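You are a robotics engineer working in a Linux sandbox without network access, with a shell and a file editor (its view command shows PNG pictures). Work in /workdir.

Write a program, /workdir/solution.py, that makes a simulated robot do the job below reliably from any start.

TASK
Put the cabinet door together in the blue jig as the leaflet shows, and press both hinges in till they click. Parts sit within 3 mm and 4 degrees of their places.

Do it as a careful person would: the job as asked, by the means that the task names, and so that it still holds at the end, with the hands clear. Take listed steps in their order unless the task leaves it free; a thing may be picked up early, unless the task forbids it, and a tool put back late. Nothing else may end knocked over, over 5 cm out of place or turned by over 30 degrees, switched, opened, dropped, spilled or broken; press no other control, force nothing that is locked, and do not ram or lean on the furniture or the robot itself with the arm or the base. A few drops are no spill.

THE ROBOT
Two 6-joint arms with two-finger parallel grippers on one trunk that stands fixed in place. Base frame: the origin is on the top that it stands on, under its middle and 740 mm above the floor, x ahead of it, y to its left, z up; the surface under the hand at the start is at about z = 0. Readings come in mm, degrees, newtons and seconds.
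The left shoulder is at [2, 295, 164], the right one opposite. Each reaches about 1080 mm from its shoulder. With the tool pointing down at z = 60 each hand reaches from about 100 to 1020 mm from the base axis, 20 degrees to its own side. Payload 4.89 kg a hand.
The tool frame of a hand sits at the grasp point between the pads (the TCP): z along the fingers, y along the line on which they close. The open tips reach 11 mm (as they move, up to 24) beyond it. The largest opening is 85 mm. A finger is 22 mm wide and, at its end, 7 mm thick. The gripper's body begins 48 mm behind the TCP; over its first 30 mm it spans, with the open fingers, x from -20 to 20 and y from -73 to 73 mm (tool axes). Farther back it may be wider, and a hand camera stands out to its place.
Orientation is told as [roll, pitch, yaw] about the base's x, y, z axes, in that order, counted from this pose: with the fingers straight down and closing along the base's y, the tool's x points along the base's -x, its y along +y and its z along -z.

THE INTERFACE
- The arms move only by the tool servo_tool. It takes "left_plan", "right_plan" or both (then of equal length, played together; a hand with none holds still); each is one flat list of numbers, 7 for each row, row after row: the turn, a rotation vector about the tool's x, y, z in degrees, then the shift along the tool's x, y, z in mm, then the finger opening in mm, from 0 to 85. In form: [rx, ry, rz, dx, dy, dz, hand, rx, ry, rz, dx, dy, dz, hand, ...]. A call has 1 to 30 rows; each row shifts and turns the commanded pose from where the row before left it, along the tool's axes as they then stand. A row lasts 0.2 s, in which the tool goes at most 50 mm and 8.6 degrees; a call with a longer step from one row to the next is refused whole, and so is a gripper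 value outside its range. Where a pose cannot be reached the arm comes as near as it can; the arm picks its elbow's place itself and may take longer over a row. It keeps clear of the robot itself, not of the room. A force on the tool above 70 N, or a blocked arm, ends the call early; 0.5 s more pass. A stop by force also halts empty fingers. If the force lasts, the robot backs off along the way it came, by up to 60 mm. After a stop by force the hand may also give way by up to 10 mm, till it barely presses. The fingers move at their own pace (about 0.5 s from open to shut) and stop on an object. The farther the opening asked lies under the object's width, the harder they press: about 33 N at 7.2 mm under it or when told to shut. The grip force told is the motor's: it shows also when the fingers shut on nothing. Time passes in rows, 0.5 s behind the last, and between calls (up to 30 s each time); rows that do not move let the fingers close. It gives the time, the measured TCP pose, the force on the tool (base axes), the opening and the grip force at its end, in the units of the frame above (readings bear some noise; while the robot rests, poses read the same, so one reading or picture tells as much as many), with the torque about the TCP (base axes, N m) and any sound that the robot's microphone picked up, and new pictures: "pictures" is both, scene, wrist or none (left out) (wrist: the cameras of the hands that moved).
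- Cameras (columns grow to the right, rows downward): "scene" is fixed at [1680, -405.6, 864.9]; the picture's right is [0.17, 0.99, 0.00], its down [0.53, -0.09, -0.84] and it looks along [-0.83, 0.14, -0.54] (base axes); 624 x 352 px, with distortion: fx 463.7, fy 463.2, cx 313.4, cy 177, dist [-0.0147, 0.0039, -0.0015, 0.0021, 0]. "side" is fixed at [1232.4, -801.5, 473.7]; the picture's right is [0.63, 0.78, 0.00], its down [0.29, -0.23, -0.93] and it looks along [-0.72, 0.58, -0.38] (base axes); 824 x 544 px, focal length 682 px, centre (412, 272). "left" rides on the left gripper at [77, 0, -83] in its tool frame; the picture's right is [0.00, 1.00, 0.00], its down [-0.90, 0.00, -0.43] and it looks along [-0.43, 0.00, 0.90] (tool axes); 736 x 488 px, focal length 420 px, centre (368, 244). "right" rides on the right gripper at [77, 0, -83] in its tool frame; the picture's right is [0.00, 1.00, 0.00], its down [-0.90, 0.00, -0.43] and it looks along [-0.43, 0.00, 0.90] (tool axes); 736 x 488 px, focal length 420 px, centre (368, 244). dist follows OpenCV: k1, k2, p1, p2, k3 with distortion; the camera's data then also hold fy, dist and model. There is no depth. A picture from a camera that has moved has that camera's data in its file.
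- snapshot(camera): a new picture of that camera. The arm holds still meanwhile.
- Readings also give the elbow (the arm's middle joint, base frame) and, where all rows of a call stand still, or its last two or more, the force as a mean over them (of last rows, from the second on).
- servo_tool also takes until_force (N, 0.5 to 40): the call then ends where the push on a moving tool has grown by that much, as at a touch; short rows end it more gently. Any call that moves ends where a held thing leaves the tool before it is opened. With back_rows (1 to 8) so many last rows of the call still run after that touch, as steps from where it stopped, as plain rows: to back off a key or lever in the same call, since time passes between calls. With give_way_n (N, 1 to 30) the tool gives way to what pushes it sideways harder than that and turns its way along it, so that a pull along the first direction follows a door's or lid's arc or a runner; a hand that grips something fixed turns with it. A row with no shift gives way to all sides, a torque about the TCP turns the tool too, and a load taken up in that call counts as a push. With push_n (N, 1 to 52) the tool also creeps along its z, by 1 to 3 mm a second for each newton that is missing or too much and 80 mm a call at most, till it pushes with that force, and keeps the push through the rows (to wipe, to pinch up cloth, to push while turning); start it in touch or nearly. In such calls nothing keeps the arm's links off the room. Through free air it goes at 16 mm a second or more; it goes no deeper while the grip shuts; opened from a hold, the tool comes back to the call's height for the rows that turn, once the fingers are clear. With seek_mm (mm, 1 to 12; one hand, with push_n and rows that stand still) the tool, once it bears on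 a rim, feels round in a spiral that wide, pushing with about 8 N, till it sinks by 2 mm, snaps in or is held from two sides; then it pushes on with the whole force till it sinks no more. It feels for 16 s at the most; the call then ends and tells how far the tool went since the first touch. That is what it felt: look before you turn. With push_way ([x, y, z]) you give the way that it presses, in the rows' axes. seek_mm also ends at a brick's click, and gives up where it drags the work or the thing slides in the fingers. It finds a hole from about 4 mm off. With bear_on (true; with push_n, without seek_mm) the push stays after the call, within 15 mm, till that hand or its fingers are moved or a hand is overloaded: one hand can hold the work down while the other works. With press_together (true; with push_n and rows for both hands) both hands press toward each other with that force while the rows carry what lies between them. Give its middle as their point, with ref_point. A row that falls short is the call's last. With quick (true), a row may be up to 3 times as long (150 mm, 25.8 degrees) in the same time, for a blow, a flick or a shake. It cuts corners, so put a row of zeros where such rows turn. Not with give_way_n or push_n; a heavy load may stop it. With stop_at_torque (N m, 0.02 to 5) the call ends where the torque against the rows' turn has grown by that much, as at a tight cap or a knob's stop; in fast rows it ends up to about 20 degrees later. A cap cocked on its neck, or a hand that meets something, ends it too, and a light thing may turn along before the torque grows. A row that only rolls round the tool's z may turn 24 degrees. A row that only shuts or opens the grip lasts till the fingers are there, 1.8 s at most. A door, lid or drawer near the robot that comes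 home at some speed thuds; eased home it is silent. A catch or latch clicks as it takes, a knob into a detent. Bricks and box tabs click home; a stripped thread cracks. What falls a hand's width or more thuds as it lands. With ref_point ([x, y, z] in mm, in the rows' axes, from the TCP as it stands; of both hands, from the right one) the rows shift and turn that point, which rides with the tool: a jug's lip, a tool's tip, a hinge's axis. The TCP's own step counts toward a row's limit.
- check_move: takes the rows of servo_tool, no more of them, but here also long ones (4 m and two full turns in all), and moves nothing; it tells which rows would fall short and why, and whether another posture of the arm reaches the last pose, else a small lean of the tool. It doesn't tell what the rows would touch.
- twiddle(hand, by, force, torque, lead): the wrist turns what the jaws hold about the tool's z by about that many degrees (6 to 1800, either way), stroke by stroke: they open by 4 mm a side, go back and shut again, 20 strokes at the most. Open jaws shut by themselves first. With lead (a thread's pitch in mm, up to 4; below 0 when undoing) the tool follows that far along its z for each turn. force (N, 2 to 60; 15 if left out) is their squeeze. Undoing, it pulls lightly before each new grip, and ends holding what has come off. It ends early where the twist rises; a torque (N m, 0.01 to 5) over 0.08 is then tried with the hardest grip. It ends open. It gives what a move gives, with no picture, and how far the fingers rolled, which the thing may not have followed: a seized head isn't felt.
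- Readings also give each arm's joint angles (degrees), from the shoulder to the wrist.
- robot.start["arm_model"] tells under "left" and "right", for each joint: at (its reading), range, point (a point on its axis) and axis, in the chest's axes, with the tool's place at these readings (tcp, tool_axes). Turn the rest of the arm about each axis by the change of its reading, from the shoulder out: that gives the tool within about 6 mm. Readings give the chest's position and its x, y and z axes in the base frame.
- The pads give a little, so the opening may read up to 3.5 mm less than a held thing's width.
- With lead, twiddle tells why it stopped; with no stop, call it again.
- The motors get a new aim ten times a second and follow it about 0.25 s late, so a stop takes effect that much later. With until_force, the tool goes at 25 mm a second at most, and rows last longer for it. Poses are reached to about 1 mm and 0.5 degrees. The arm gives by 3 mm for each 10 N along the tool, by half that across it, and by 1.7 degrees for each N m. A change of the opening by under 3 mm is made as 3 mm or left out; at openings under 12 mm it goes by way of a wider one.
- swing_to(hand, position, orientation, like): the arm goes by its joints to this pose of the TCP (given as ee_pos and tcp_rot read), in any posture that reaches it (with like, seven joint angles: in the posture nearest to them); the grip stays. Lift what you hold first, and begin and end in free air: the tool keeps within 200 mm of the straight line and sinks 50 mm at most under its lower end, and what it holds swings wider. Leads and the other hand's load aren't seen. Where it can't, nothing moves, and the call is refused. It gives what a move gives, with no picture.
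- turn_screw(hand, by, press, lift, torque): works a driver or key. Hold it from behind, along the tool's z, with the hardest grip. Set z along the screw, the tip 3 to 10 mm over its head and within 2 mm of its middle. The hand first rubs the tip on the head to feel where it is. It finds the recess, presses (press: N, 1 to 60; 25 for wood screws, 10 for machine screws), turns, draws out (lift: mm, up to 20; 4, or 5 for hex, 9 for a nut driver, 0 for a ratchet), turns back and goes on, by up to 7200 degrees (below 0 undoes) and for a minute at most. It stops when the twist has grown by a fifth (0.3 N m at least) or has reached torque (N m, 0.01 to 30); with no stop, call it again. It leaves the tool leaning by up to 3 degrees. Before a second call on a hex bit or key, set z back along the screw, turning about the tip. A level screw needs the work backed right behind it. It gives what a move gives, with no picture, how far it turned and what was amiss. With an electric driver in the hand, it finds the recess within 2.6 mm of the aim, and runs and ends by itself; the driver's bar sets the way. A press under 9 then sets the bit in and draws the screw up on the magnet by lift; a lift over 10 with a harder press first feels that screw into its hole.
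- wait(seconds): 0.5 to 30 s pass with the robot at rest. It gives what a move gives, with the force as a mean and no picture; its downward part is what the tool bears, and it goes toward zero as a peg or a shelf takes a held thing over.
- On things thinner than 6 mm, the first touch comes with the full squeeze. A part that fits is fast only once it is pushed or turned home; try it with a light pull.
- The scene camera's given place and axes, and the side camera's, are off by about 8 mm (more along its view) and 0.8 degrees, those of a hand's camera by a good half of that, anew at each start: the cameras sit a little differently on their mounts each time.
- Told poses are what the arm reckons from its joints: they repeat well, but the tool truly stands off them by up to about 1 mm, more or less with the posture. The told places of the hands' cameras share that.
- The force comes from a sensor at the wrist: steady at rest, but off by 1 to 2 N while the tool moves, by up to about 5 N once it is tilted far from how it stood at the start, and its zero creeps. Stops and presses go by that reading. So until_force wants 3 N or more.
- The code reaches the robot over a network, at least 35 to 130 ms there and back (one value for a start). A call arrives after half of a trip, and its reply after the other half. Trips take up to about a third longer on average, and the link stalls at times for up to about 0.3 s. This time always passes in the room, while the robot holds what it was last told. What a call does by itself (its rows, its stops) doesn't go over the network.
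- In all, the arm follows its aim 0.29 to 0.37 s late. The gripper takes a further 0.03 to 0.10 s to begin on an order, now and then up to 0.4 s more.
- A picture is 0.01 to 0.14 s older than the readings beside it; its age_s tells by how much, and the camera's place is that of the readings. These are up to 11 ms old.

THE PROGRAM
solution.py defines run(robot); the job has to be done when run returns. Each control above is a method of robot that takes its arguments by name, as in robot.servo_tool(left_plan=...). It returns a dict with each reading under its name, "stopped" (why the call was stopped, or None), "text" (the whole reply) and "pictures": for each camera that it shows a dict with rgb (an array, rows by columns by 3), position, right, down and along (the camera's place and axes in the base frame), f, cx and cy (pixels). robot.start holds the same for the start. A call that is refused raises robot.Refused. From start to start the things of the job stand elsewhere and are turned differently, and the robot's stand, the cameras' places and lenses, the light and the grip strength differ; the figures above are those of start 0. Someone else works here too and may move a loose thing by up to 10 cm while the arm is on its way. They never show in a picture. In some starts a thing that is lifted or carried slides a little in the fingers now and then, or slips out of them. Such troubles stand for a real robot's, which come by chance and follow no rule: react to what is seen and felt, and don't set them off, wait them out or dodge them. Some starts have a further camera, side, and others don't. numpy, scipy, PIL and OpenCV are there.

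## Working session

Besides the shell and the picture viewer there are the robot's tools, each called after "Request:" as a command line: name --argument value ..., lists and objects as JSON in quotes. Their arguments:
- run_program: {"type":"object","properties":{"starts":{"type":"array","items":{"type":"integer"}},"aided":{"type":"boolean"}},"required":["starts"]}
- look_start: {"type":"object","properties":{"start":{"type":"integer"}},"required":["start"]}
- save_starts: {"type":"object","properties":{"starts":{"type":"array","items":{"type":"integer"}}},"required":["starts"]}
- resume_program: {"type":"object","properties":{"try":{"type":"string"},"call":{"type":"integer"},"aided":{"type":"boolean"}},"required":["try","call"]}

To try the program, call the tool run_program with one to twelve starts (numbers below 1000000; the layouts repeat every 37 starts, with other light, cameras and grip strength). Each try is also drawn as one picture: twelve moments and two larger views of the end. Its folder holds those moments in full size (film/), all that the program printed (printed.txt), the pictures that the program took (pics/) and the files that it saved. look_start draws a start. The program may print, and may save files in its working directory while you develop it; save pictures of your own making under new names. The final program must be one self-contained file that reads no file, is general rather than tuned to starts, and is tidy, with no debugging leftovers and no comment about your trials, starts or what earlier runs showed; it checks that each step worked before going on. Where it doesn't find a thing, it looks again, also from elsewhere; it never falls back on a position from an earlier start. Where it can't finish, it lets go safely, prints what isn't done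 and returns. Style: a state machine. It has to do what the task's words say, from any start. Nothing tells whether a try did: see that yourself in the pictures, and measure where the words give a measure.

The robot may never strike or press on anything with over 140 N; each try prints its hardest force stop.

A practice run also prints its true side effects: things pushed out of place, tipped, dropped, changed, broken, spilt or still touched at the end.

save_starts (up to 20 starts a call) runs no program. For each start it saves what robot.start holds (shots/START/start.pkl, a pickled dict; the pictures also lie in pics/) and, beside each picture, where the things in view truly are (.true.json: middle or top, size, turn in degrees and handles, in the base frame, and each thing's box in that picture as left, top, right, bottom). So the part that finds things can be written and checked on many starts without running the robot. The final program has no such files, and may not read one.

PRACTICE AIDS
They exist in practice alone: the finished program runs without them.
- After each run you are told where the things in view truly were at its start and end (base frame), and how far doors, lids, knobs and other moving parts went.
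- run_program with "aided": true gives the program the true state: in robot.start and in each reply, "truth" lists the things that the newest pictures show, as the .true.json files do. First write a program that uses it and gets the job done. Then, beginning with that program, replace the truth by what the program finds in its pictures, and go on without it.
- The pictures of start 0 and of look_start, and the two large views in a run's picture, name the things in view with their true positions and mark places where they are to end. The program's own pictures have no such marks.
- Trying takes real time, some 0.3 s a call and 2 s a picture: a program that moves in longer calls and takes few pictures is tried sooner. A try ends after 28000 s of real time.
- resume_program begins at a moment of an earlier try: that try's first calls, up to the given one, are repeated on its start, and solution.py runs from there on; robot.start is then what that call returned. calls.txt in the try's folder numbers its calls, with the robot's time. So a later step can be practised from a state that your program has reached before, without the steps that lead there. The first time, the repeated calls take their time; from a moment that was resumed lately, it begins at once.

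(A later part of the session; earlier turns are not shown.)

```bash
cd /workdir && cat src/p4_vision.py src/p4b_search.py
```

```text
# ---------------------------------------------------------------- seeing

class Thing:
    """A shape at a pose.  slack is how far a fit may move it: mm and degrees on its own axes."""

    def __init__(self, kind, T=None, slack=None):
        self.kind, self.pose, self.slack = kind, T, slack
        self.shape = KIT if kind == 'kit' else SHAPES[kind]
        self.support = self.seen = self.merit = 0.0

    @property
    def middle(self):
        return moved(self.pose, self.shape.middle[None])[0]

    @property
    def solids(self):
        return self.shape.solids.at(self.pose)

    @property
    def evidence(self):
        """Edges that were found speak for the pose, those that were missed against it."""
        return (self.support - 0.6) * self.seen

    @contextlib.contextmanager
    def supposed(self, T):
        before, self.pose = self.pose, T
        try:
            yield
        finally:
            self.pose = before


def solids_of(things, base=None):
    return Solids((base.faces if base else []) + [f for thing in things for f in thing.solids.faces])


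class Sight:
    """A camera's place and lens, and what of the robot stands in its way."""

    def __init__(self, T, lens, size, fingers=None, balls=None):
        self.pose, self.lens, self.size = T, np.array(lens, float), np.array(size)
        self.fingers, self.balls = fingers, balls

    def local(self, points):
        return (points - self.pose[:3, 3]) @ self.pose[:3, :3]

    def pixels(self, points):
        p = self.local(points)
        return p[..., :2] / np.maximum(p[..., 2:], 1) * self.lens[0] + self.lens[1:]

    def rays(self, pixels):
        return np.c_[(pixels - self.lens[1:]) / self.lens[0], np.ones(len(pixels))] @ self.pose[:3, :3].T

    def robot_hit(self, rays):
        """Per ray: the share of its length at which it meets the robot."""
        share = np.full(len(rays), np.inf)
        if self.fingers is not None:
            share = self.fingers.hit(np.zeros(3), rays @ self.pose[:3, :3], 1.2)[0]
        if self.balls is not None:
            to, length = self.balls[:, :3] - self.pose[:3, 3], np.linalg.norm(rays, axis=1)
            along = (rays / length[:, None]).astype(np.float32) @ to.T.astype(np.float32)
            inside = along ** 2 - ((to ** 2).sum(1) - self.balls[:, 3] ** 2).astype(np.float32)
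            enter = np.where((inside > 0) & (along > 0), along - np.sqrt(abs(inside)), np.inf)
            share = np.minimum(share, enter.min(1) / length)
        return share

    def shows(self, points, solids):
        uv = self.pixels(points)
        shown = ((uv > 5) & (uv < self.size - 6)).all(1) & (self.local(points)[:, 2] > 25)
        rays = points[shown] - self.pose[:3, 3]
        shown[shown] = (solids.hit(self.pose[:3, 3], rays, -0.12)[0] >= 1) & (self.robot_hit(rays) >= 1)
        return shown

    def lone_edges(self, thing, solids):
        """Which edge points show, and for each of them 1 / the number of edges that run together there."""
        world = moved(thing.pose, thing.shape.edges)
        shown = self.shows(world, solids)
        if shown.sum() < 3:
            return shown, np.ones(shown.sum())
        uv, along = self.edge_terms(thing, shown)[:2]
        world, tangents = world[shown], thing.shape.tangents[shown] @ thing.pose[:3, :3].T
        spacing = thing.shape.step * self.lens[0] / self.local(world)[:, 2]
        i, j = cKDTree(uv).query_pairs(np.median(spacing) / 2 + 3, output_type='ndarray').T
        apart = uv[j] - uv[i]
        together = ((abs((along[i] * along[j]).sum(1)) > 0.9) & (abs((apart * along[i]).sum(1)) < spacing[i] / 2)
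                    & (abs(apart[:, 0] * along[i, 1] - apart[:, 1] * along[i, 0]) < 2.5)
                    & (np.linalg.norm(np.cross(world[j] - world[i], tangents[i]), axis=1) > 0.8))
        return shown, 1 / (1 + np.bincount(np.r_[i[together], j[together]], minlength=len(uv)))

    def edge_terms(self, thing, chosen):
        """For edge points: pixel, direction in the picture, and how the distance across the
        edge changes with a step of the thing and with a step of the camera."""
        points, R = thing.shape.edges[chosen], thing.pose[:3, :3]
        world = moved(thing.pose, points)
        uv, p = self.pixels(world), self.local(world)
        along = (self.pixels(world + 0.1 * thing.shape.tangents[chosen] @ R.T) - uv) * p[:, 2:] / self.lens[0] * 10
        facing = np.clip(np.linalg.norm(along, axis=1) * 2 - 0.3, 0, 1)
        along = unit(along)
        across = np.c_[-along[:, 1], along[:, 0]]
        g = np.c_[across, -(across * p[:, :2]).sum(1) / p[:, 2]] * self.lens[0] / p[:, 2:]
        h = g @ self.pose[:3, :3].T @ R
        return uv, along, facing, np.c_[h, np.radians(np.cross(points, h))], -np.c_[g, np.radians(np.cross(p, g))]

    def knowledge(self, thing, solids):
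        """The information matrix that this sight gives about the thing's pose."""
        shown, lone = self.lone_edges(thing, solids)
        if len(lone) < 3:
            return np.zeros((6, 6))
        _, _, facing, J, _ = self.edge_terms(thing, shown)
        sharp = J.T @ (J * (0.02 * thing.shape.step * facing * lone ** 2)[:, None])
        return sharp @ np.linalg.inv(np.eye(6) + np.diag([0.02] * 3 + [0.005] * 3) @ sharp)


class View(Sight):
    """A picture with its camera's pose."""

    def __init__(self, picture, camera, mount=np.eye(4), fingers=None, balls=None):
        rgb = np.ascontiguousarray(picture['rgb'][..., :3], np.uint8)
        f, cx, cy = picture['f'], picture['cx'] - 0.5, picture['cy'] - 0.5
        if picture.get('dist') is not None:
            lens = np.array([[f, 0, cx], [0, picture.get('fy', f), cy], [0, 0, 1.0]])
            plain = np.array([[f, 0, cx], [0, f, cy], [0, 0, 1.0]])
            rgb = cv2.undistort(rgb, lens, np.array(picture['dist'], float), None, plain)
        turned = Rotation.from_matrix(np.array([picture[k] for k in ('right', 'down', 'along')]).T)
        self.told, self.camera = pose(turned.as_matrix(), picture['position']), camera
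        super().__init__(self.told @ mount, (f, cx, cy), rgb.shape[1::-1], fingers, balls)
        self.wobble = np.zeros(6)
        self.image = cv2.GaussianBlur(rgb.astype(np.float32), (0, 0), 0.7)

    def tints(self):
        """Per pixel: log red over green, log blue over green, log green."""
        log = np.log(cv2.GaussianBlur(self.image, (0, 0), 0.9) + 4)
        return log[..., 0] - log[..., 1], log[..., 2] - log[..., 1], log[..., 1]

    def edge_offsets(self, uv, along, reach):
        """How far across each expected edge the picture's edge lies, and how clear it is."""
        across = np.c_[-along[:, 1], along[:, 0]]
        steps = np.arange(-reach - 1, reach + 1.01, 0.5)
        profile = 0
        for k in (-2, 0, 2):
            at = (uv[:, None] + steps[:, None] * across[:, None] + k * along[:, None]).astype(np.float32)
            profile = profile + cv2.remap(self.image, at[..., 0], at[..., 1], cv2.INTER_CUBIC,
                                          borderMode=cv2.BORDER_REPLICATE) / 3
        slope = np.linalg.norm(profile[:, 2:] - profile[:, :-2], axis=2)
        before, here, after, steps = slope[:, :-2], slope[:, 1:-1], slope[:, 2:], steps[2:-2]
        peaks = (here > before) & (here >= after) & (here > 3)
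        merit = peaks * np.sqrt(here) * np.exp(-0.5 * (steps / (0.6 * reach)) ** 2)
        best = (np.arange(len(uv)), merit.argmax(1))
        bend = np.minimum(before[best] - 2 * here[best] + after[best], -1e-6)
        offset = steps[best[1]] + np.clip(0.25 * (before[best] - after[best]) / bend, -0.5, 0.5)
        return offset, (merit[best] > 0) * np.minimum(here[best] / 14, 1)


WOBBLE = np.array([0.45] * 3 + [0.06] * 3)      # the arm's true pose about its told one
MOUNT_SLACK = np.array([4.0, 4.0, 8.0] + [0.5] * 3)


def align(views, things, reaches, mounts=None, hiding=(), wobble=False):
    """Moves the things that have slack till their edges lie on those in the pictures.

    The other things are landmarks; the hiding ones only stand in the way.  With wobble, each
    camera's pose is fitted too, and with mounts its seat on the hand.  Each thing is told the
    share of its visible edges that were found (support), and how many edges show (seen).
    """
    loose = [t for t in things if t.slack is not None]
    cameras = list(mounts or ())
    shaky = views if wobble else []
    slack = np.concatenate([t.slack for t in loose] + [MOUNT_SLACK] * len(cameras) + [WOBBLE] * len(shaky))
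    blocks = np.arange(len(slack)).reshape(-1, 6)
    origins = [t.pose for t in loose]
    seats = [view.pose @ inv(from_step(view.wobble)) for view in shaky]
    state = np.concatenate([np.zeros(6 * len(loose))] + [to_step(mounts[c]) for c in cameras]
                           + [view.wobble for view in shaky])
    for turn_number, reach in enumerate(reaches):
        if turn_number in (0, len(reaches) // 2, len(reaches) - 1):
            solids = solids_of([*things, *hiding])
            edges = [[view.lone_edges(thing, solids) for thing in things] for view in views]
        normal, pull = np.diag(slack ** -2.0), -state / slack ** 2
        found, visible = np.zeros((2, len(things)))
        for v, view in enumerate(views):
            for i, (thing, (shown, lone)) in enumerate(zip(things, edges[v])):
                if len(lone) < 3:
                    continue
                uv, along, facing, by_thing, by_camera = view.edge_terms(thing, shown)
                offset, clear = view.edge_offsets(uv, along, reach)
                weight = 0.15 * clear * facing * lone ** 2 / (1 + (offset / (0.3 * reach)) ** 2)
                counts = facing * lone * thing.shape.weights[shown]
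                close = abs(offset) < np.maximum(1.2, 0.45 * np.linalg.norm(by_thing[:, :3], axis=1))
                found[i] += counts @ (np.minimum(2 * clear, 1) * close)
                visible[i] += counts.sum()
                terms = [(blocks[len(loose) + len(cameras) + v], by_camera)] if wobble else []
                if view.camera in cameras:
                    terms.append((blocks[len(loose) + cameras.index(view.camera)], by_camera))
                if thing in loose:
                    terms.append((blocks[loose.index(thing)], by_thing))
                if terms:
                    index, J = np.concatenate([t[0] for t in terms]), np.hstack([t[1] for t in terms])
                    normal[np.ix_(index, index)] += J.T @ (J * weight[:, None])
                    pull[index] += J.T @ (weight * offset)
        state = state + np.linalg.solve(normal, pull) * (1.5 if reach > 2 else 1)
        steps = state.reshape(-1, 6)
        for thing, origin, step in zip(loose, origins, steps):
            thing.pose = origin @ from_step(step)
        for camera, step in zip(cameras, steps[len(loose):]):
            mounts[camera] = from_step(step)
        for view, seat, step in zip(shaky, seats, steps[len(loose) + len(cameras):]):
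            view.wobble = step
            view.pose = (view.told @ mounts[view.camera] if view.camera in cameras else seat) @ from_step(step)
    for i, thing in enumerate(things):
        thing.support, thing.seen = found[i] / max(visible[i], 1), visible[i]


def judged(kind, T, views, hiding):
    """A thing at this pose that is told how well the pictures bear it out."""
    thing = Thing(kind, T, np.full(6, 0.1))
    align(views, [thing], [2], hiding=hiding)
    return thing


def lookup(image, uv):
    """The image's values at pixels, and which pixels lie in it."""
    size = np.array(image.shape[1::-1])
    inside = ((uv > 0) & (uv < size - 1)).all(-1)
    at = (np.clip(uv, 0, size - 1) + 0.5).astype(np.int32)
    return image[at[..., 1], at[..., 0]], inside


def climb(poses, merit, spreads, keep, tries=16):
    """Improves the best poses by random steps of shrinking spread; the best comes first."""
    for spread, count in zip(spreads, keep):
        poses = poses[np.argsort(-merit(poses, spread))[:count]]
        for _ in range(3):
            steps = RNG.normal(size=(len(poses), tries, 6)) * spread * (RNG.random((len(poses), tries, 6)) < 0.6)
            steps[:, 0] = 0
            near = poses[:, None] @ from_step(steps.reshape(-1, 6)).reshape(-1, tries, 4, 4)
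            best = merit(near.reshape(-1, 4, 4), spread).reshape(-1, tries).argmax(1)
            poses = near[np.arange(len(poses)), best]
    return poses[np.argsort(-merit(poses, spreads[-1]))]


def spot_kit(views):
    """The kit's rough pose, from the green of the board and the blue of the jig."""
    board = np.array([(x, y, 12) for x in np.linspace(-395, 395, 24) for y in np.linspace(-148, 148, 9)
                      if abs(x) > 185 or y < 0])
    rim = np.array([(x, y, 0) for x in np.linspace(-410, 410, 24) for y in (-182, 182)]
                   + [(x, y, 0) for x in (-432, 432) for y in np.linspace(-160, 160, 12)])
    jig = np.array([(x, y, 24) for x in np.linspace(-165, 165, 10) for y in (18, 70, 122)]
                   + [(s * 155, 60, z) for s in SIDES for z in np.linspace(60, 215, 10)])
    maps = []
    for view in views:
        red, blue, _ = view.tints()
        is_blue = (blue - red > 0.35) & (blue > 0.08)
        maps.append((((red < -0.05) & (blue < -0.05)).astype(np.float32), is_blue.astype(np.float32)))

    def merit(poses, _=None):
        total = 0
        for points, colour, sign in ((board, 0, 1), (rim, 0, -1), (jig, 1, 1)):
            world = moved(poses, points)
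            seen = [lookup(m[colour], view.pixels(world)) for view, m in zip(views, maps)]
            count = sum(inside.sum(1) for _, inside in seen)
            total = total + sign * sum((value * inside).sum(1) for value, inside in seen) / (count + len(points) / 4)
        return total

    grid = box(np.arange(200, 900, 50), np.arange(-600, 600, 50), (0,))
    poses = (shift(grid)[:, None] @ turn(Z, np.arange(0, 360, 15))).reshape(-1, 4, 4)
    flat = np.array([1, 1, 0, 0, 0, 0.25])
    return climb(poses, merit, [25 * flat, 10 * flat, 3 * flat], [30, 8, 3])[0]


# ---------------------------------------------------------------- finding the parts

class Clues:
    """What one picture says about where a part may be: pixels that nothing known explains, and edges."""

    CELL = 4

    def __init__(self, view, kit, known, near=None):
        self.view = view
        self.range = view.pose[2, 3] - 30 if near is None else max(view.local(near)[2], 80)
        columns, rows = view.size // self.CELL
        grid = np.stack(np.meshgrid(np.arange(columns), np.arange(rows)), -1).reshape(-1, 2)
        rays, eye = view.rays((grid + 0.5) * self.CELL - 0.5), view.pose[:3, 3]
        depth, which = solids_of([kit] + known).hit(eye, rays)
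        ground = np.where(which < 0, 3, np.append(KIT_COLOURS, 4)[np.minimum(which, len(KIT_COLOURS))])
        robot = view.robot_hit(rays)
        table = moved(inv(kit.pose), eye + rays * (-eye[2] / np.minimum(rays[:, 2:], -1e-6)))
        beyond = (abs(table[:, 0]) > 640) | (table[:, 1] < -330) | (table[:, 1] > np.where(table[:, 0] < 10, 175, 230))
        ground[(ground == 3) & beyond] = 4
        ground[robot < depth] = 4

        def spread_out(values):
            return cv2.resize(values.reshape(rows, columns), tuple(view.size), interpolation=cv2.INTER_NEAREST)

        red, blue, light = view.tints()
        green = (red < -0.05) & (blue < -0.12) & (light > 3.8)
        if green.sum() < 500:
            red, blue, light = red + 0.17, blue + 0.29, light - 4.8
        else:
            red, blue, light = (c - np.median(c[green]) for c in (red, blue, light))
        unlike = [(np.hypot(red, blue) - 0.13) / 0.05, (0.3 - blue + red) / 0.15,
                  np.maximum((light + 0.1) / 0.15, np.minimum(red - blue - 0.15, light + 0.8) / 0.08),
                  (np.maximum(blue + 0.12, 0) * 0.85 + (0.39 - red) * 0.55 - 0.12) / 0.06, np.zeros_like(red)]
        self.strange = np.ones_like(red)
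        for colour, measure in enumerate(unlike):
            near = cv2.dilate(spread_out((ground == colour).astype(np.uint8)), np.ones((5, 5))) > 0
            self.strange[near] = np.clip(measure[near], -1, self.strange[near])
        self.depth = spread_out(np.minimum(depth, robot).astype(np.float32))

        gx, gy = (cv2.Sobel(np.log(view.image + 12), cv2.CV_32F, *d) / 8 for d in ((1, 0), (0, 1)))
        grain = np.stack([(gy * gy - gx * gx).sum(2), -2 * (gx * gy).sum(2)], -1)
        power = np.linalg.norm(grain, axis=2, keepdims=True)
        self.grains = {0: grain / (power + 0.004)}

    def grain(self, level):
        """The edges' doubled directions, blurred over 2 ** level pixels."""
        if level not in self.grains:
            self.grains[level] = cv2.GaussianBlur(self.grains[0], (0, 0), 2 ** level) * np.hypot(1, 0.7 * 2 ** level)
        return self.grains[level]

    def _sample(self, image, p):
        uv = p[..., :2] / np.maximum(p[..., 2:], 1) * self.view.lens[0] + self.view.lens[1:]
        depth, inside = lookup(self.depth, uv)
        return lookup(image, uv)[0], inside & (p[..., 2] < depth + 8) & (p[..., 2] > 25)

    def at(self, points):
        value, shown = self._sample(self.strange, self.view.local(points))
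        return value * shown

    def merit(self, shape, poses, blur, count):
        """For each pose: how well the shape covers strange pixels, and its edges lie on edges."""
        merits = np.zeros(len(poses))
        middles = moved(poses, shape.middle[None])[:, 0]
        uv, distance = self.view.pixels(middles), self.view.local(middles)[:, 2]
        border = np.ptp(shape.corners, axis=0).max() / 2 * self.view.lens[0] / np.maximum(distance[:, None], 1)
        near = ((uv > -border) & (uv < self.view.size + border)).all(1) & (distance > 0)
        if not near.any():
            return merits
        M = (inv(self.view.pose) @ poses[near]).astype(np.float32)
        turned = M[:, :3, :3].swapaxes(1, 2)
        p = moved(M, shape.skin[:count].astype(np.float32))
        facing = -(shape.normals[:count].astype(np.float32) @ turned * p).sum(2) / np.linalg.norm(p, axis=2)
        value, shown = self._sample(self.strange, p)
        nearness = np.minimum(self.range / np.maximum(p[..., 2], 1), 1.5) ** 2
        cover = (np.maximum(facing, 0) * nearness * value * shown).mean(1)

        some = shape.outline[:count]
        p, t = moved(M, shape.edges[some].astype(np.float32)), shape.tangents[some].astype(np.float32) @ turned
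        front = np.minimum(*((shape.sides[some, k].astype(np.float32) @ turned * p).sum(2) for k in (0, 1))) < 0
        dx, dy = (t[..., k] - p[..., k] / np.maximum(p[..., 2], 1) * t[..., 2] for k in (0, 1))
        length = np.hypot(dx, dy) + 1e-6
        level = int(np.clip(np.round(np.log2(blur * self.view.lens[0] / np.median(distance[near]))), 0, 4))
        grain, shown = self._sample(self.grain(level), p)
        match = np.clip((grain[..., 0] * (dx * dx - dy * dy) + grain[..., 1] * 2 * dx * dy) / length ** 2, -0.2, 0.9)
        merits[near] = 2.5 * cover + 2.5 * ((match - 0.15) * length * front * shown).mean(1)
        return merits


RESTS = {'plain stile': [(Z, 2), (-Z, 2), (Y, 1), (-Y, 1)],
         'bored stile': [(Z, 2), (-Z, 2), (Y, 1), (-Y, 1)],
         'panel': [(Z, 2), (Y, 2)],
         'rail': [(Y, 6), (X, 1), (-X, 1), (Z, 1), (Y + Z, 1), (Z - Y, 1)],
         'hinge': [(Z, 12), (-Z, 2), (Y, 1), (-Y, 1), (X, 1)]}      # a part's upward axis, and how usual it is
TWINS = {'plain stile': [turn(X, 180)], 'bored stile': [turn(X, 180), turn(Y, 180), turn(Z, 180)],
         'panel': [], 'rail': [turn(Z, 180)], 'hinge': []}           # turns that leave the outline nearly alike
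FREE = np.array([8.0] * 3 + [8.0] * 3)


def guesses(kind, clue, count):
    """Resting poses that put the part on strange pixels, along the edges there; and the points at those pixels."""
    shape, view = SHAPES[kind], clue.view
    rows, columns = np.nonzero(cv2.erode(clue.strange, np.ones((4, 4))) > 0.5)
    if not len(rows):
        return np.zeros((0, 4, 4)), np.zeros((0, 3))
    pixels = np.c_[columns, rows][RNG.integers(0, len(rows), count)]
    grain = lookup(clue.grain(3), pixels)[0]
    angle = np.arctan2(grain[:, 1], grain[:, 0]) / 2
    drop, aside = (view.rays(uv) for uv in (pixels, pixels + np.c_[np.cos(angle), np.sin(angle)]))
    drop, aside = (rays / np.minimum(rays[:, 2:], -1e-3) for rays in (drop, aside))
    yaw = np.degrees(np.arctan2(*(aside - drop).T[1::-1])) + 90 * RNG.integers(0, 4, count)
    wild = RNG.random((count, 1)) ** 2 * (0.25 if 'stile' in kind else 1)
    ups, shares = map(np.array, zip(*RESTS[kind]))
    ups = ups[RNG.choice(len(ups), count, p=shares / shares.sum())]
    lean = from_step(RNG.normal(size=(count, 6)) * wild * [0, 0, 0, 22, 22, 25])
    poses = turn(Z, yaw) @ lean @ inv(axes(ups, np.where(ups[:, :1] == 0, X, Y)))
    floor = RNG.choice([0, 12, 12, 12], count) + RNG.exponential(12, count) * (RNG.random(count) < 0.4)
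    poses[:, 2, 3] = floor - moved(poses, shape.corners[::3])[..., 2].min(1)
    spots = moved(poses, shape.skin[RNG.integers(0, len(shape.skin), (count, 3))])
    spots = spots[np.arange(count), spots[..., 2].argmax(1)]
    points = view.pose[:3, 3] + drop * (spots[:, 2:] - view.pose[2, 3])
    return shift(points - spots) @ poses, points


def distinct(poses, count):
    """The first poses that differ from each other."""
    chosen = []
    for T in poses:
        if len(chosen) < count and all(gap(T, U)[0] > 3 or gap(T, U)[1] > 4 for U in chosen):
            chosen.append(T)
    return chosen


def best_fit(kind, poses, clues, hiding, spreads, keep, resting=True):
    """Brings rough poses to fit the pictures; gives the best as a thing."""
    shape, views = SHAPES[kind], [clue.view for clue in clues]
    lever = np.minimum(np.degrees(2.5 / np.sqrt(np.ptp(shape.corners, axis=0) ** 2 @ (1 - np.eye(3)))), 2)

    solids = solids_of(hiding, TABLE.at(hiding[0].pose))
    probes = np.vstack([shape.corners[RNG.permutation(len(shape.corners))[:30]], shape.skin[:20]])

    def merit(poses, spread, count=90):
        total = sum(clue.merit(shape, poses, 0.8 * spread[0], count) for clue in clues)
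        if resting and len(poses) < 3000:
            points = moved(poses, probes)
            height = solids.near(points[:, 0], 320).distance(points).min(1)
            total -= 0.1 * np.maximum(-height - 1 - spread[0] / 2, 0) + 0.03 * np.maximum(height - 5 - spread[0], 0)
        return total

    def polished(T):
        thing = Thing(kind, T, FREE)
        align(views, [thing], [5, 4, 4, 3, 3, 2, 2], hiding=hiding)
        thing.merit = max(merit(thing.pose[None], [1.0], 600)[0], 0) ** 0.5 * thing.support
        return thing

    steps = [s * np.r_[1, 1, 1, lever] for s in spreads]
    things = [polished(T) for T in distinct(climb(poses, merit, steps, keep), 4)]
    best = max(things, key=lambda thing: thing.merit)
    for twin in [np.eye(4)] + TWINS[kind]:
        shaken = best.pose @ twin @ from_step(RNG.normal(size=(12, 6)) * 2 * steps[-1])
        things += [polished(T) for T in [best.pose @ twin] + distinct(climb(shaken, merit, steps[-2:], [12, 6]), 2)]
    top = max(thing.merit for thing in things)
    return max((thing for thing in things if thing.merit >= 0.95 * top), key=lambda thing: thing.evidence)


def search(kind, views, kit, known, near=None):
    """Looks for a part of this kind among what the known things leave unexplained; None if it isn't there."""
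    clues = [Clues(view, kit, known, near) for view in views]
    for _ in range(3):
        poses, points = map(np.concatenate, zip(*(guesses(kind, clue, 32000 // len(clues)) for clue in clues)))
        votes, local = np.array([clue.at(points) for clue in clues]), moved(inv(kit.pose), points)
        good = (abs(local[:, 0]) < 620) & (abs(local[:, 1] + 30) < 250)
        if near is not None:
            good &= np.linalg.norm(points[:, :2] - near[:2], axis=1) < 280
        liking = votes.sum(0) + 2 * np.minimum(votes, 0).sum(0) + RNG.normal(size=len(points)) * 1.5
        poses = poses[good][np.argsort(-liking[good])[:8000]]
        if kind == 'panel':
            poses = np.concatenate([poses, [kit.pose @ PANEL_CLIPS]])
        if len(poses):
            thing = best_fit(kind, poses, clues, [kit] + known, [7, 4, 2, 1], [120, 50, 20, 10])
            if is_credible(thing, clues, [kit] + known):
                return thing
    return None


def refit(part, views, kit, known):
    """The part as these pictures show it near its known pose; None if it isn't there."""
    clues = [Clues(view, kit, known, part.middle) for view in views]
    poses = part.pose @ from_step(RNG.normal(size=(40, 6)) * np.linspace(0, 4, 40)[:, None])
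    thing = best_fit(part.kind, poses, clues, [kit] + known, [2, 1], [16, 8])
    return thing if is_credible(thing, clues, [kit] + known, 3) else None


def is_credible(thing, clues, hiding, trust=0):
    """Whether the thing's edges were found, and its faces lie on pixels that nothing else explains.

    trust counts as so many such pixels, for a thing that is expected there.
    """
    points, normals = moved(thing.pose, thing.shape.skin), thing.shape.normals @ thing.pose[:3, :3].T
    solids, votes = solids_of([thing] + hiding), []
    for clue in clues:
        facing = (normals * unit(clue.view.pose[:3, 3] - points)).sum(1)
        votes.append(clue.at(points) * clue.view.shows(points, solids) * facing ** 2)
    thing.cover = (np.maximum(votes, 0).sum() + trust) / max(np.abs(votes).sum() + trust, 2)
    return thing.seen > 60 and thing.support > 0.62 and thing.cover > (0.5 if thing.kind == 'hinge' else 0.72)


def likeliest(part, poses, views, hiding):
    """Of the part's fits that begin at these poses, the pose that the pictures bear out best."""
    rivals = [Thing(part.kind, T, part.slack) for T in poses]
    for rival in rivals:
        align(views, [rival], [5, 4, 3, 3, 2, 2], hiding=hiding)
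    return max(rivals, key=lambda rival: rival.evidence - 1.5 * gap(rival.pose, part.pose)[0]).pose


def slid_poses(part, tool, views, kit, known):
    """The likeliest poses of a held part that may have slid and turned between the fingers."""
    clues = [Clues(view, kit, known, part.middle) for view in views]
    pads, closing = tool @ shift(0, 0, 8), abs(tool[:3, 1] @ part.pose[:3, :3]) > 0.7
    steps = RNG.normal(size=(4000, 6)) * [10, 0, 10, 0, 14, 0]
    lever = np.degrees(2.5 / np.linalg.norm(np.ptp(part.shape.corners, axis=0)))
    poses = climb(pads @ from_step(steps) @ inv(pads) @ part.pose,
                  lambda poses, spread: sum(clue.merit(part.shape, poses, 0.8 * spread.max(), 120) for clue in clues),
                  [s * np.r_[~closing, closing * min(lever, 1)] for s in (3, 1.5, 0.7)], [60, 30, 16])
    return distinct(poses, 4)
```

```bash
cd /workdir && ls runs | tail -30; ls runs/022* | head -40; cat dev/dbg.py; cat dev/ed.py; cat dev/res.py
```

```text
008_start25
008_start26
008_start4
008_start5
008_start8
009_start1
010_start1
011_start1
012_start1
013_start1
014_start1
015_start1
016_start1
017_start1
018_start1
019_start1
020_start0
020_start1
020_start2
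020_start8
021_start1
021_start2
022_start0
022_start1
022_start13
022_start23
022_start26
022_start3
022_start6
022_start8
runs/022_start0:
calls.txt
d01_survey.jpg
d01_survey.pkl
d02_locate.jpg
d02_locate.pkl
d03_measure.jpg
d03_measure.pkl
d04_measure.jpg
d04_measure.pkl
d05_released.jpg
d05_released.pkl
d06_locate.jpg
d06_locate.pkl
d07_measure.jpg
d07_measure.pkl
d08_measure.jpg
d08_measure.pkl
d09_measure.jpg
d09_measure.pkl
d10_released.jpg
d10_released.pkl
d11_locate.jpg
d11_locate.pkl
d12_measure.jpg
d12_measure.pkl
d13_measure.jpg
d13_measure.pkl
d14_released.jpg
d14_released.pkl
d15_locate.jpg
d15_locate.pkl
d16_measure.jpg
d16_measure.pkl
d17_measure.jpg
d17_measure.pkl
d18_released.jpg
d18_released.pkl
d19_locate.jpg
d19_locate.pkl


import pickle
np.set_printoptions(precision=2, suppress=True, linewidth=200)
def note(*a):
    with open('log.txt', 'a') as f:
        print(*[('%.2f' % x if isinstance(x, (float, np.floating)) else x) for x in a], file=f)
_print = print
def print(*a, **k):
    _print(*a, **k)
    if 'file' not in k: note('PRINT', *a)
def tell(cell, p):
    T = inv(cell.kit.pose) @ p.pose
    note('  ', p.kind, T[:3, 3].round(1), 'x', T[:3, 0], 'up', T[2, :3], 'sup', p.support, int(p.seen), 'cover', getattr(p, 'cover', 0))
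SHOTS = [0]
def shot(cell, views, name, part=None):
    SHOTS[0] += 1
    if not views: return
    things = [t for t in cell.things() if part is None or t.kind != part.kind or gap(t.pose, part.pose)[0] > 25] + ([part] if part else [])
    solids, ims = solids_of(things), []
    for v in views:
        im = np.ascontiguousarray(v.image[..., ::-1].clip(0, 255).astype(np.uint8))
        for t in things:
            P = moved(t.pose, t.shape.edges); P = P[v.shows(P, solids)]
            for u in v.pixels(P):
                cv2.circle(im, tuple(u.round().astype(int)), 0, (0, 0, 255) if t is part else (255, 255, 0) if t.kind == 'kit' else (255, 0, 255), -1)
        ims.append(im)
    ims += [ims[0] * 0] * (-len(ims) % 3 if len(ims) > 3 else 0)
    cv2.imwrite('d%02d_%s.jpg' % (SHOTS[0], name), np.vstack([np.hstack(ims[i:i + 3]) for i in range(0, len(ims), 3)]), [1, 90])
    pickle.dump(([(v.camera, v.told, v.pose, v.wobble, v.fingers and v.fingers.faces, v.balls) for v in views], [(t.kind, t.pose) for t in cell.things()], part and (part.kind, part.pose)),
                open('d%02d_%s.pkl' % (SHOTS[0], name), 'wb'))
CALLS = [0]
_call = Cell.call
def call(self, *a, **k):
    CALLS[0] += 1
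    r = _call(self, *a, **k)
    odd = [l for l in r['text'].split('\n') if l.strip() and not l.startswith(('time_s', 'left_', 'right_', 'left joints allow', 'right joints allow', 'chest'))]
    keys = [x for x in r if not x.startswith(('time_s', 'left_', 'right_', 'left joints allow', 'right joints allow', 'chest', 'text', 'stopped', 'pictures'))]
    if odd or keys: note('   #', CALLS[0], odd, {x: r[x] for x in keys})
    return r
Cell.call = call
_snap = Cell.view
def snap(self, camera, picture=None):
    CALLS[0] += picture is None
    return _snap(self, camera, picture)
Cell.view = snap
def dump(job, state):
    c = job.cell
    if c.kit.pose is None: return
    ix = lambda p: c.parts.index(p) if p in c.parts else None
    allp = job.places + job.stands
    g = getattr(job, 'grip', None)
    d = dict(state=state, kit=c.kit.pose, mounts=c.mounts, parts=[(p.kind, p.pose) for p in c.parts], fitted=[ix(p.part) for p in job.places],
             arms={h: (a.aim, a.asked, ix(a.held), a.grasp, a.width) for h, a in c.arms.items()}, part=ix(job.part), worker=job.worker.hand,
             target=job.target and allp.index(job.target), place=job.place and allp.index(job.place), grip=g and dict(g.__dict__, onward=g.onward and dict(g.onward.__dict__, onward=None)), origin=job.origin, rests={h: a.rest for h, a in c.arms.items()},
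             alike=getattr(job, 'alike', None), then=getattr(job, 'then', None) and job.then.__name__,
             clicked=[p.clicked for p in job.places], clicks=c.clicks, trail=job.trail)
    pickle.dump(d, open('s%03d_%s.pkl' % (CALLS[0], state), 'wb'))
def run(robot):
    if 'RESUME' not in globals():
        return Job(robot).run()
    import base64
    d = pickle.loads(base64.b64decode(RESUME)); CALLS[0] = d['call']
    start = dict(robot.start); start['arm_model'] = d['arm_model']
    start['pictures'] = {h: dict(p, rgb=np.zeros((488, 736, 3), np.uint8)) for h, p in d['pictures'].items()}
    robot.start = start
    job = Job(robot); c = job.cell; allp = job.places + job.stands
    c.kit.pose, c.mounts, c.parts = d['kit'], d['mounts'], [Thing(*p) for p in d['parts']]
    at = lambda L, i: None if i is None else L[i]
    for p, i in zip(job.places, d['fitted']): p.part = at(c.parts, i)
    for h, (aim, asked, held, grasp, width) in d.get('arms', {}).items():
        a = c.arms[h]; a.aim, a.asked, a.held, a.grasp, a.width = aim, asked, at(c.parts, held), grasp, width
    job.part, job.target, job.place, job.alike = at(c.parts, d.get('part')), at(allp, d.get('target')), at(allp, d.get('place')), d.get('alike')
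    job.worker, job.origin = c.arms[d.get('worker', 'right')], d.get('origin')
    mk = lambda g: g and GRIPS['hinge'][0].but(**dict(g, onward=mk(g.get('onward'))))
    job.grip = mk(d.get('grip'))
    for h, r in d.get('rests', {}).items(): c.arms[h].rest = r
    if d.get('then'): job.then = getattr(job, d['then'])
    for p, k in zip(job.places, d.get('clicked', [])): p.clicked = k
    job.in_doubt = False
    c.clicks, job.trail = d.get('clicks', 0), d.get('trail', [])
    first = getattr(job, d['state'])
    def once():
        del job.survey
        return first
    job.survey = once
    job.run()
def sub(f,a,b):
    f='/workdir/'+f
    s=open(f).read(); assert s.count(a)==1,(f,a,s.count(a)); open(f,'w').write(s.replace(a,b))
J='src/p7_job.py'
def between(f,a,b,new):
    s=open('/workdir/'+f).read(); assert s.count(a)==1 and s.count(b)>=1,(a,b,s.count(a),s.count(b))
    i=s.index(a); j=s.index(b,i); open('/workdir/'+f,'w').write(s[:i]+new+s[j:])
"""res.py run call [state]: builds solution.py to resume there"""
import sys,glob,pickle,base64,os,re
run,call=sys.argv[1],int(sys.argv[2])
d=pickle.load(open(sorted(glob.glob(f'/workdir/runs/{run}/s{call:03d}_*.pkl'),key=os.path.getmtime)[-1],'rb'));d['call']=call
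if len(sys.argv)>3: d['state']=sys.argv[3]
n=int(re.search(r'start(\d+)',run)[1]);f=f'/workdir/shots/{n}/start.pkl'
st=pickle.load(open(f if os.path.exists(f) else f'/workdir/shots/{n%37}/start.pkl','rb'))
d['arm_model']=st['arm_model'];d['pictures']={h:{k:st['pictures'][h][k] for k in('f','cx','cy')} for h in('left','right')}
os.system('sh /workdir/dev/b.sh dev/dbg.py '+' '.join(sys.argv[4:]))
open('/workdir/solution.py','a').write('\nRESUME = %r\n'%base64.b64encode(pickle.dumps(d)).decode())
print(d['state'])
```

```bash
cd /workdir && ls runs/022_start0 | grep -v '^[ds][0-9]'; wc runs/022_start*/printed.txt; grep -v hardest runs/022_start0/printed.txt | head -150 | cut -c1-220
```

```text
calls.txt
film
film.png
pics
printed.txt
solution.py
   349   4248  23043 runs/022_start0/printed.txt
   332   4015  22041 runs/022_start1/printed.txt
   347   4378  23764 runs/022_start13/printed.txt
   373   4536  24734 runs/022_start23/printed.txt
   458   5935  31791 runs/022_start26/printed.txt
   446   6853  35786 runs/022_start3/printed.txt
   294   3527  19488 runs/022_start6/printed.txt
   961  15542  80947 runs/022_start8/printed.txt
  3560  49034 261594 total
STATE survey 0.00 0
kit [ 497.7  -222.83    0.69    0.04   -0.06  135.05] 0.88 [array([-2.97,  1.7 , -6.06,  0.08, -0.59, -0.05]), array([-3.37, -0.12, -1.08,  0.23, -0.41,  0.1 ])]
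bores [  -9.36 -104.95   49.2   -28.66]
   panel [295.2  40.   74.1] x [-1.  0. -0.] up [-0. -0.  1.] sup 0.92 835 cover 0
   plain stile [ -0.1 -58.   39.8] x [ 1.  0. -0.] up [-0.  0.  1.] sup 0.95 1451 cover 0
   bored stile [  -0.  -124.6   40.4] x [ 1.  0. -0.] up [-0. -0.  1.] sup 0.92 971 cover 0
   rail [-336.4   -6.9   22.3] x [-0.65  0.76  0.01] up [ 0.01  1.   -0.  ] sup 0.93 1284 cover 0
   rail [-228.4   59.4   28.5] x [-0.78 -0.59 -0.23] up [-0.23  0.97  0.01] sup 0.88 934 cover 0
   hinge [ 235.1 -109.8   26.7] x [0. 1. 0.] up [ 0. -0.  1.] sup 0.86 1502 cover 0
   hinge [ 382.3 -130.9   31.8] x [-0.63 -0.61 -0.48] up [-0.48 -0.36  0.8 ] sup 0.85 1169 cover 0
STATE choose 37.20 18
choose plain stile [0.] [ 0.  40.  52.5]
STATE locate 37.20 18
   plain stile [ -0.1 -58.5  41. ] x [ 1. -0.  0.] up [0. 0. 1.] sup 0.90 840 cover 0.98
STATE plan 75.10 22
plan right line_up 4.30 43.00 [-0.    0.   29.79] [ 0.  0. -1.] [-1.  0. -0.] [ 0.  40.  52.5  0.   0.   0. ]
STATE take 75.10 22
there plain stile 0.98 216.00 1.00 [ 0.    0.63  0.6   0.45  0.01 -0.05]
there plain stile 0.97 149.67 1.00 [ 0.    0.25 -0.14 -0.09 -0.04 -0.03]
gripped 18.80 [-0.5 -1.6  1.8] [0.72 0.82 0.39 0.31 0.14 0.05]
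STATE carry 96.20 31
STATE line_up 99.10 32
weak 0.70
measured [-0.13  1.7  -1.25 -0.41  0.03 -0.03] sup 0.92 275 kit 0.87 []
gate [ -0.53  -2.15 105.89   0.02   0.15  -0.03]
measured [ 0.14 -0.23  0.04  0.04 -0.03 -0.01] sup 0.90 588 kit 0.87 []
gate [ -0.72  -0.03 106.33   0.07   0.12  -0.05]
STATE insert 119.90 44
steered [ -0.23  -0.95 105.63   0.07   0.12  -0.05]
lead [ -0.23  -0.91 104.03  -0.03   0.12  -0.05] [-0.78 -0.21  0.1 ] [ 0.04 -0.1   0.04] 0.01
lead [ -0.37  -0.81 102.23   0.07   0.12  -0.05] [ 0.21 -0.07 -0.4 ] [0.02 0.05 0.04] 0.02
lead [ -0.52  -0.66 101.23   0.07   0.12  -0.05] [-0.07 -0.35 -0.2 ] [0.06 0.01 0.05] 0.02
lead [-0.09 -0.66 99.43  0.07  0.12 -0.05] [-0.21 -0.07 -0.3 ] [ 0.01 -0.02  0.04] 0.01
lead [-0.31 -0.87 97.63  0.07  0.12 -0.05] [ 0.35  0.07 -0.8 ] [-0.03  0.07  0.05] 0.02
lead [-0.17 -0.87 96.63  0.07  0.12 -0.05] [-0.14 -0.14 -0.5 ] [ 0.   -0.    0.05] 0.02
lead [-0.24 -0.66 94.63  0.07  0.12 -0.05] [-0.   0.  -0.6] [0.   0.03 0.05] 0.03
lead [-0.59 -0.73 93.93  0.07  0.12 -0.05] [-0.64 -0.07 -0.3 ] [ 0.01 -0.08  0.03] 0.00
lead [-0.45 -0.73 91.93  0.07  0.12 -0.05] [-0.71  0.28 -0.1 ] [-0.03 -0.11  0.04] -0.02
lead [-0.24 -0.8  90.73  0.07  0.12 -0.05] [-0.42  0.14  0.  ] [-0.01 -0.06  0.05] -0.01
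lead [-0.4  -0.79 66.03  0.07  0.12 -0.05] [-0.35 -0.21  0.3 ] [ 0.06 -0.05  0.02] -0.00
lead [-0.21 -0.52 40.93 -0.03  0.12 -0.05] [-0.35  0.21 -0.5 ] [-0.02 -0.05  0.04] -0.00
lead [ 0.13 -0.21 31.43  0.07  0.12 -0.05] [-0.28  0.42  0.1 ] [-0.05 -0.04  0.03] 0.00
lead [ 0.13 -0.49 29.83  0.07  0.12 -0.05] [-0.07 -0.07  0.  ] [0.   0.01 0.02] 0.02
lead [ 0.13 -0.49 28.13  0.07  0.12 -0.05] [-0.14  0.42 -0.4 ] [-0.06 -0.03  0.04] -0.01
lead [ 0.27 -0.2  26.53  0.07  0.12 -0.05] [-0.35  0.07 -0.3 ] [-0.   -0.04  0.04] 0.01
lead [ 0.13 -0.49 25.83  0.07  0.12 -0.05] [-0.    0.42 -0.8 ] [-0.06 -0.01  0.05] -0.01
lead [ 0.34 -0.41 24.03  0.07  0.12 -0.05] [-0.64  0.92 -0.9 ] [-0.13 -0.08  0.03] 0.00
lead [-0.09 -0.27 22.23  0.07  0.12 -0.05] [-0.57  0.   -0.2 ] [ 0.01 -0.07  0.02] 0.01
lead [ 0.05 -0.51 20.53 -0.03  0.12 -0.05] [-0.21  0.35 -0.3 ] [-0.05 -0.02  0.03] 0.01
lead [ 0.12 -0.3  18.73 -0.03  0.12 -0.05] [ 0.    0.28 -0.1 ] [-0.01 -0.    0.04] -0.00
lead [ 0.11 -0.33  4.73  0.07  0.12 -0.05] [-0.64 -0.07 -0.4 ] [ 0.01 -0.1   0.04] -0.01
lead [ 0.04 -0.54  2.83  0.07  0.12 -0.05] [-1.06 -0.07 -0.5 ] [ 0.06 -0.18  0.05] -0.04
lead [ 0.11 -0.61  2.03  0.07  0.12 -0.05] [-1.13  0.14 -0.6 ] [-0.01 -0.17  0.03] -0.02
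lead [ 0.11 -0.61  0.23  0.07  0.12 -0.05] [-0.85  0.28 -0.5 ] [-0.04 -0.15  0.05] -0.03
lead [ 0.1  -0.4  -0.37  0.07 -0.08 -0.05] [-0.99 -0.14 -0.9 ] [ 0.04 -0.15  0.04] -0.01
lead [-0.07 -0.57 -0.57 -0.03  0.02 -0.05] [0.01 1.69 5.2 ] [ 0.01 -0.42  0.11] -0.42
STATE release 153.30 72
released [-0.08 -0.31 -0.37  0.04  0.04 -0.04] 0.97
STATE choose 166.90 79
choose rail [ -2.   -10.5  -10.5   -1.15] [121.5  40.  134. ]
STATE locate 166.90 79
   rail [-229.1   59.6   28.3] x [-0.78 -0.59 -0.22] up [-0.22  0.97  0.  ] sup 0.84 785 cover 0.99
STATE plan 184.20 85
plan right line_up 3.61 67.00 [  0.    13.98 -10.  ] [ 0. -1.  0.] [ 0. -0. -1.] [121.5   39.59 134.   180.     0.    -0.  ]
STATE take 184.20 85
there rail 0.78 311.86 1.00 [ 0.74 -0.   -0.38  0.37 -0.08 -0.17]
there rail 0.73 237.77 1.00 [ 0.91  0.05 -0.41  0.22 -0.05 -0.21]
gripped 56.80 [-0.9 -0.8  0.1] [ 0.28 -0.25  0.5  -0.02 -0.28  0.15]
STATE carry 208.60 93
STATE line_up 221.40 96
weak 0.32
measured [  1.14   8.5    2.69 -16.25   1.02   0.66] sup 0.50 313 kit 0.68 [0.96]
weak 0.42
measured [ 0.   -3.69  3.74 -0.82  0.05 -1.86] sup 0.88 560 kit 0.72 [0.95]
gate [-1.82 -1.92 13.92 -0.38  0.12  0.03]
weak 0.48
measured [ 0.34  0.62  4.74 -1.8   0.04 -0.35] sup 0.81 370 kit 0.66 [0.54]
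gate [ 0.12 -0.3  12.83 -0.33  0.1  -0.22]
STATE insert 260.90 111
steered [ 0.12 -0.3  12.83 -0.33  0.1  -0.22]
lead [ 0.01 -0.66 11.62 -0.33  0.12 -0.22] [-0.21  0.07  0.6 ] [-0.06  0.02 -0.02] 0.02
lead [-0.02 -0.37 10.52 -0.33  0.13 -0.12] [-0.78 -0.07  0.8 ] [-0.1   0.03 -0.11] 0.02
lead [ 0.14 -0.52  8.92 -0.33  0.13 -0.22] [-0.07 -0.07  0.9 ] [-0.08  0.03  0.  ] 0.02
lead [ 0.   -0.52  7.12 -0.33  0.13 -0.22] [-0.28 -0.28  1.5 ] [-0.2   0.03 -0.04] 0.02
lead [ 0.21 -0.45  5.72 -0.34  0.13 -0.22] [-0.35 -0.07  1.3 ] [-0.18  0.03 -0.05] 0.02
lead [-0.   -0.66  4.42 -0.33  0.13 -0.22] [ 0.07 -0.21  0.8 ] [-0.11  0.02  0.03] 0.02
lead [-0.07 -0.59  2.42 -0.33  0.13 -0.22] [ 0.5  -1.06  1.3 ] [-0.16  0.05  0.08] 0.04
lead [-0.22 -0.3   1.22 -0.33  0.13 -0.22] [ 0.64 -0.21  1.3 ] [-0.17  0.03  0.1 ] 0.02
lead [-0.12 -0.65  0.33 -0.33  0.11 -0.22] [-0.14 -0.85  1.6 ] [-0.14  0.    0.01] -0.01
lead [-0.06 -0.55  0.27 -0.22  0.   -0.13] [-0.42 -1.13  5.  ] [-0.11 -0.06  0.02] -0.09
STATE release 270.30 121
released [-0.14 -0.18  0.5   0.12 -0.14 -0.33] 0.85
STATE choose 282.40 126
choose rail [0.] [-121.5   40.   134. ]
STATE locate 282.40 126
   rail [-336.8   -7.    22. ] x [-0.65  0.76 -0.  ] up [-0.  1.  0.] sup 0.89 761 cover 1.00
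STATE plan 295.20 132
plan right line_up 2.74 81.00 [ 0.   16.87 -9.74] [ 0.   -0.87  0.5 ] [0.   0.5  0.87] [  0.    39.66 134.   180.     0.    -0.  ]
STATE take 295.20 132
there rail 0.90 247.00 1.00 [-0.32  0.28 -0.25  0.24 -0.03  0.06]
there rail 0.92 150.00 1.00 [-0.47  0.48 -0.18  0.12 -0.04  0.06]
gripped 56.80 [-2.1 -0.9  1.5] [-0.38  0.12  0.54 -0.15 -0.1   0.2 ]
STATE carry 311.70 139
STATE line_up 320.90 141
weak 0.45
measured [-0.37 -7.73 -0.89  0.93  0.07 -0.33] sup 0.81 354 kit 0.63 [0.89 0.58]
gate [ 0.48 -1.21 12.78  0.16  0.08  0.06]
measured [ 0.01 -0.5   0.15 -0.01 -0.06 -0.22] sup 0.84 672 kit 0.70 [0.87 0.62]
gate [ 0.57 -1.04 12.43  0.15  0.14 -0.21]
STATE insert 346.50 153
steered [ 0.   -0.19 13.43  0.15  0.14 -0.21]
lead [-0.14  0.09 12.03  0.15  0.14 -0.21] [ 0.99 -0.43  1.1 ] [-0.12  0.09  0.12] 0.02
lead [-0.07 -0.12 10.73  0.15  0.14 -0.21] [1.63 0.21 0.4 ] [-0.08  0.13  0.2 ] 0.02
lead [-0.07  0.17  8.63  0.15  0.14 -0.21] [ 0.92 -0.21  0.6 ] [-0.05  0.09  0.11] 0.03
lead [-0.    0.1   7.23  0.15  0.14 -0.21] [ 0.92 -0.21  0.4 ] [-0.02  0.06  0.14] -0.00
lead [-0.14  0.1   6.13  0.15  0.14 -0.21] [ 0.5  -0.07  0.5 ] [-0.07  0.04  0.08] 0.01
lead [-0.    0.24  3.93  0.15  0.14 -0.21] [ 0.   -0.85  0.9 ] [-0.06 -0.01  0.  ] -0.02
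lead [ 0.07  0.31  2.63  0.15  0.14 -0.21] [ 1.34 -0.21  0.2 ] [-0.03  0.07  0.17] -0.02
lead [ 0.06  0.31  1.43  0.15  0.14 -0.21] [0.85 0.28 0.6 ] [-0.11  0.06  0.12] -0.00
lead [-0.83  0.16  0.37  0.25  0.14 -0.11] [ 1.56 -0.    1.  ] [-0.06  0.11  0.21] -0.00
lead [-0.88  0.08  0.18  0.25  0.04 -0.19] [ 1.13 -0.43  4.3 ] [0.01 0.05 0.21] -0.03
STATE release 356.80 164
released [-0.68 -0.12  0.35  0.13 -0.14 -0.08] 0.79
STATE locate 368.60 170
   rail [ -0.1  38.8 133.9] x [ 1. -0.  0.] up [ 0.  0. -1.] sup 0.81 822 cover 0.95
STATE plan 383.00 176
plan right line_up 4.20 43.00 [ -8.     0.   -36.29] [0. 0. 1.] [1. 0. 0.] [-121.5    39.72  134.      0.    180.      0.  ]
STATE take 383.00 176
there rail 0.83 190.71 1.00 [-0.24  0.24 -0.42  0.26  0.02 -0.02]
there rail 0.88 188.77 1.00 [-0.61  0.39 -0.27  0.22  0.08  0.02]
gripped 18.80 [-1.  -0.6  0.9] [-0.4   0.41 -0.23  0.12 -0.19  0.05]
STATE carry 406.70 185
STATE line_up 416.20 187
measured [-1.38  0.42 -0.87 -0.14 -0.35  0.29] sup 0.82 343 kit 0.86 [0.8 0. ]
gate [ 1.79 -1.91 14.01  0.09 -0.02  0.11]
measured [ 0.19  0.26 -0.    0.28  0.04  0.19] sup 0.83 476 kit 0.78 [0.85 0.  ]
gate [-0.07 -0.86 14.52 -0.19  0.03 -0.08]
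STATE insert 439.30 200
steered [-0.78 -0.15 12.72 -0.19  0.03 -0.08]
lead [-0.57 -0.08 11.52 -0.19  0.03 -0.08] [ 0.21 -0.21 -1.6 ] [0.06 0.01 0.01] -0.02
lead [-0.57  0.06 10.42 -0.19  0.03 -0.08] [ 0.35  0.07 -1.2 ] [0.02 0.04 0.02] -0.01
lead [-0.72  0.06  8.62 -0.19  0.03 -0.08] [-0.07 -0.21 -0.6 ] [ 0.04 -0.02  0.01] -0.01
lead [-0.79 -0.46  7.42 -0.29  0.03 -0.08] [-0.21 -0.49 -0.  ] [ 0.04 -0.04  0.02] -0.01
lead [-0.58 -0.22  4.82 -0.19  0.03 -0.08] [-0.57  0.   -0.8 ] [-0.04 -0.07 -0.  ] 0.01
lead [-0.51 -0.15  3.42 -0.19  0.03 -0.08] [-0.35  0.07 -0.9 ] [-0.06 -0.06  0.02] -0.01
lead [-0.44 -0.08  2.12 -0.19  0.03 -0.08] [-0.42  0.14 -0.9 ] [-0.04 -0.07 -0.  ] -0.01
lead [-0.65 -0.15  0.72 -0.19  0.03 -0.08] [ 0.14  0.14 -0.5 ] [-0.03  0.01  0.  ] -0.01
lead [-0.72 -0.22  0.52 -0.19  0.03 -0.08] [0.   0.14 2.7 ] [ 0.04 -0.01 -0.  ] -0.01
STATE release 448.80 210
released [-0.27 -0.23  0.63 -0.12 -0.1   0.31] 0.84
```

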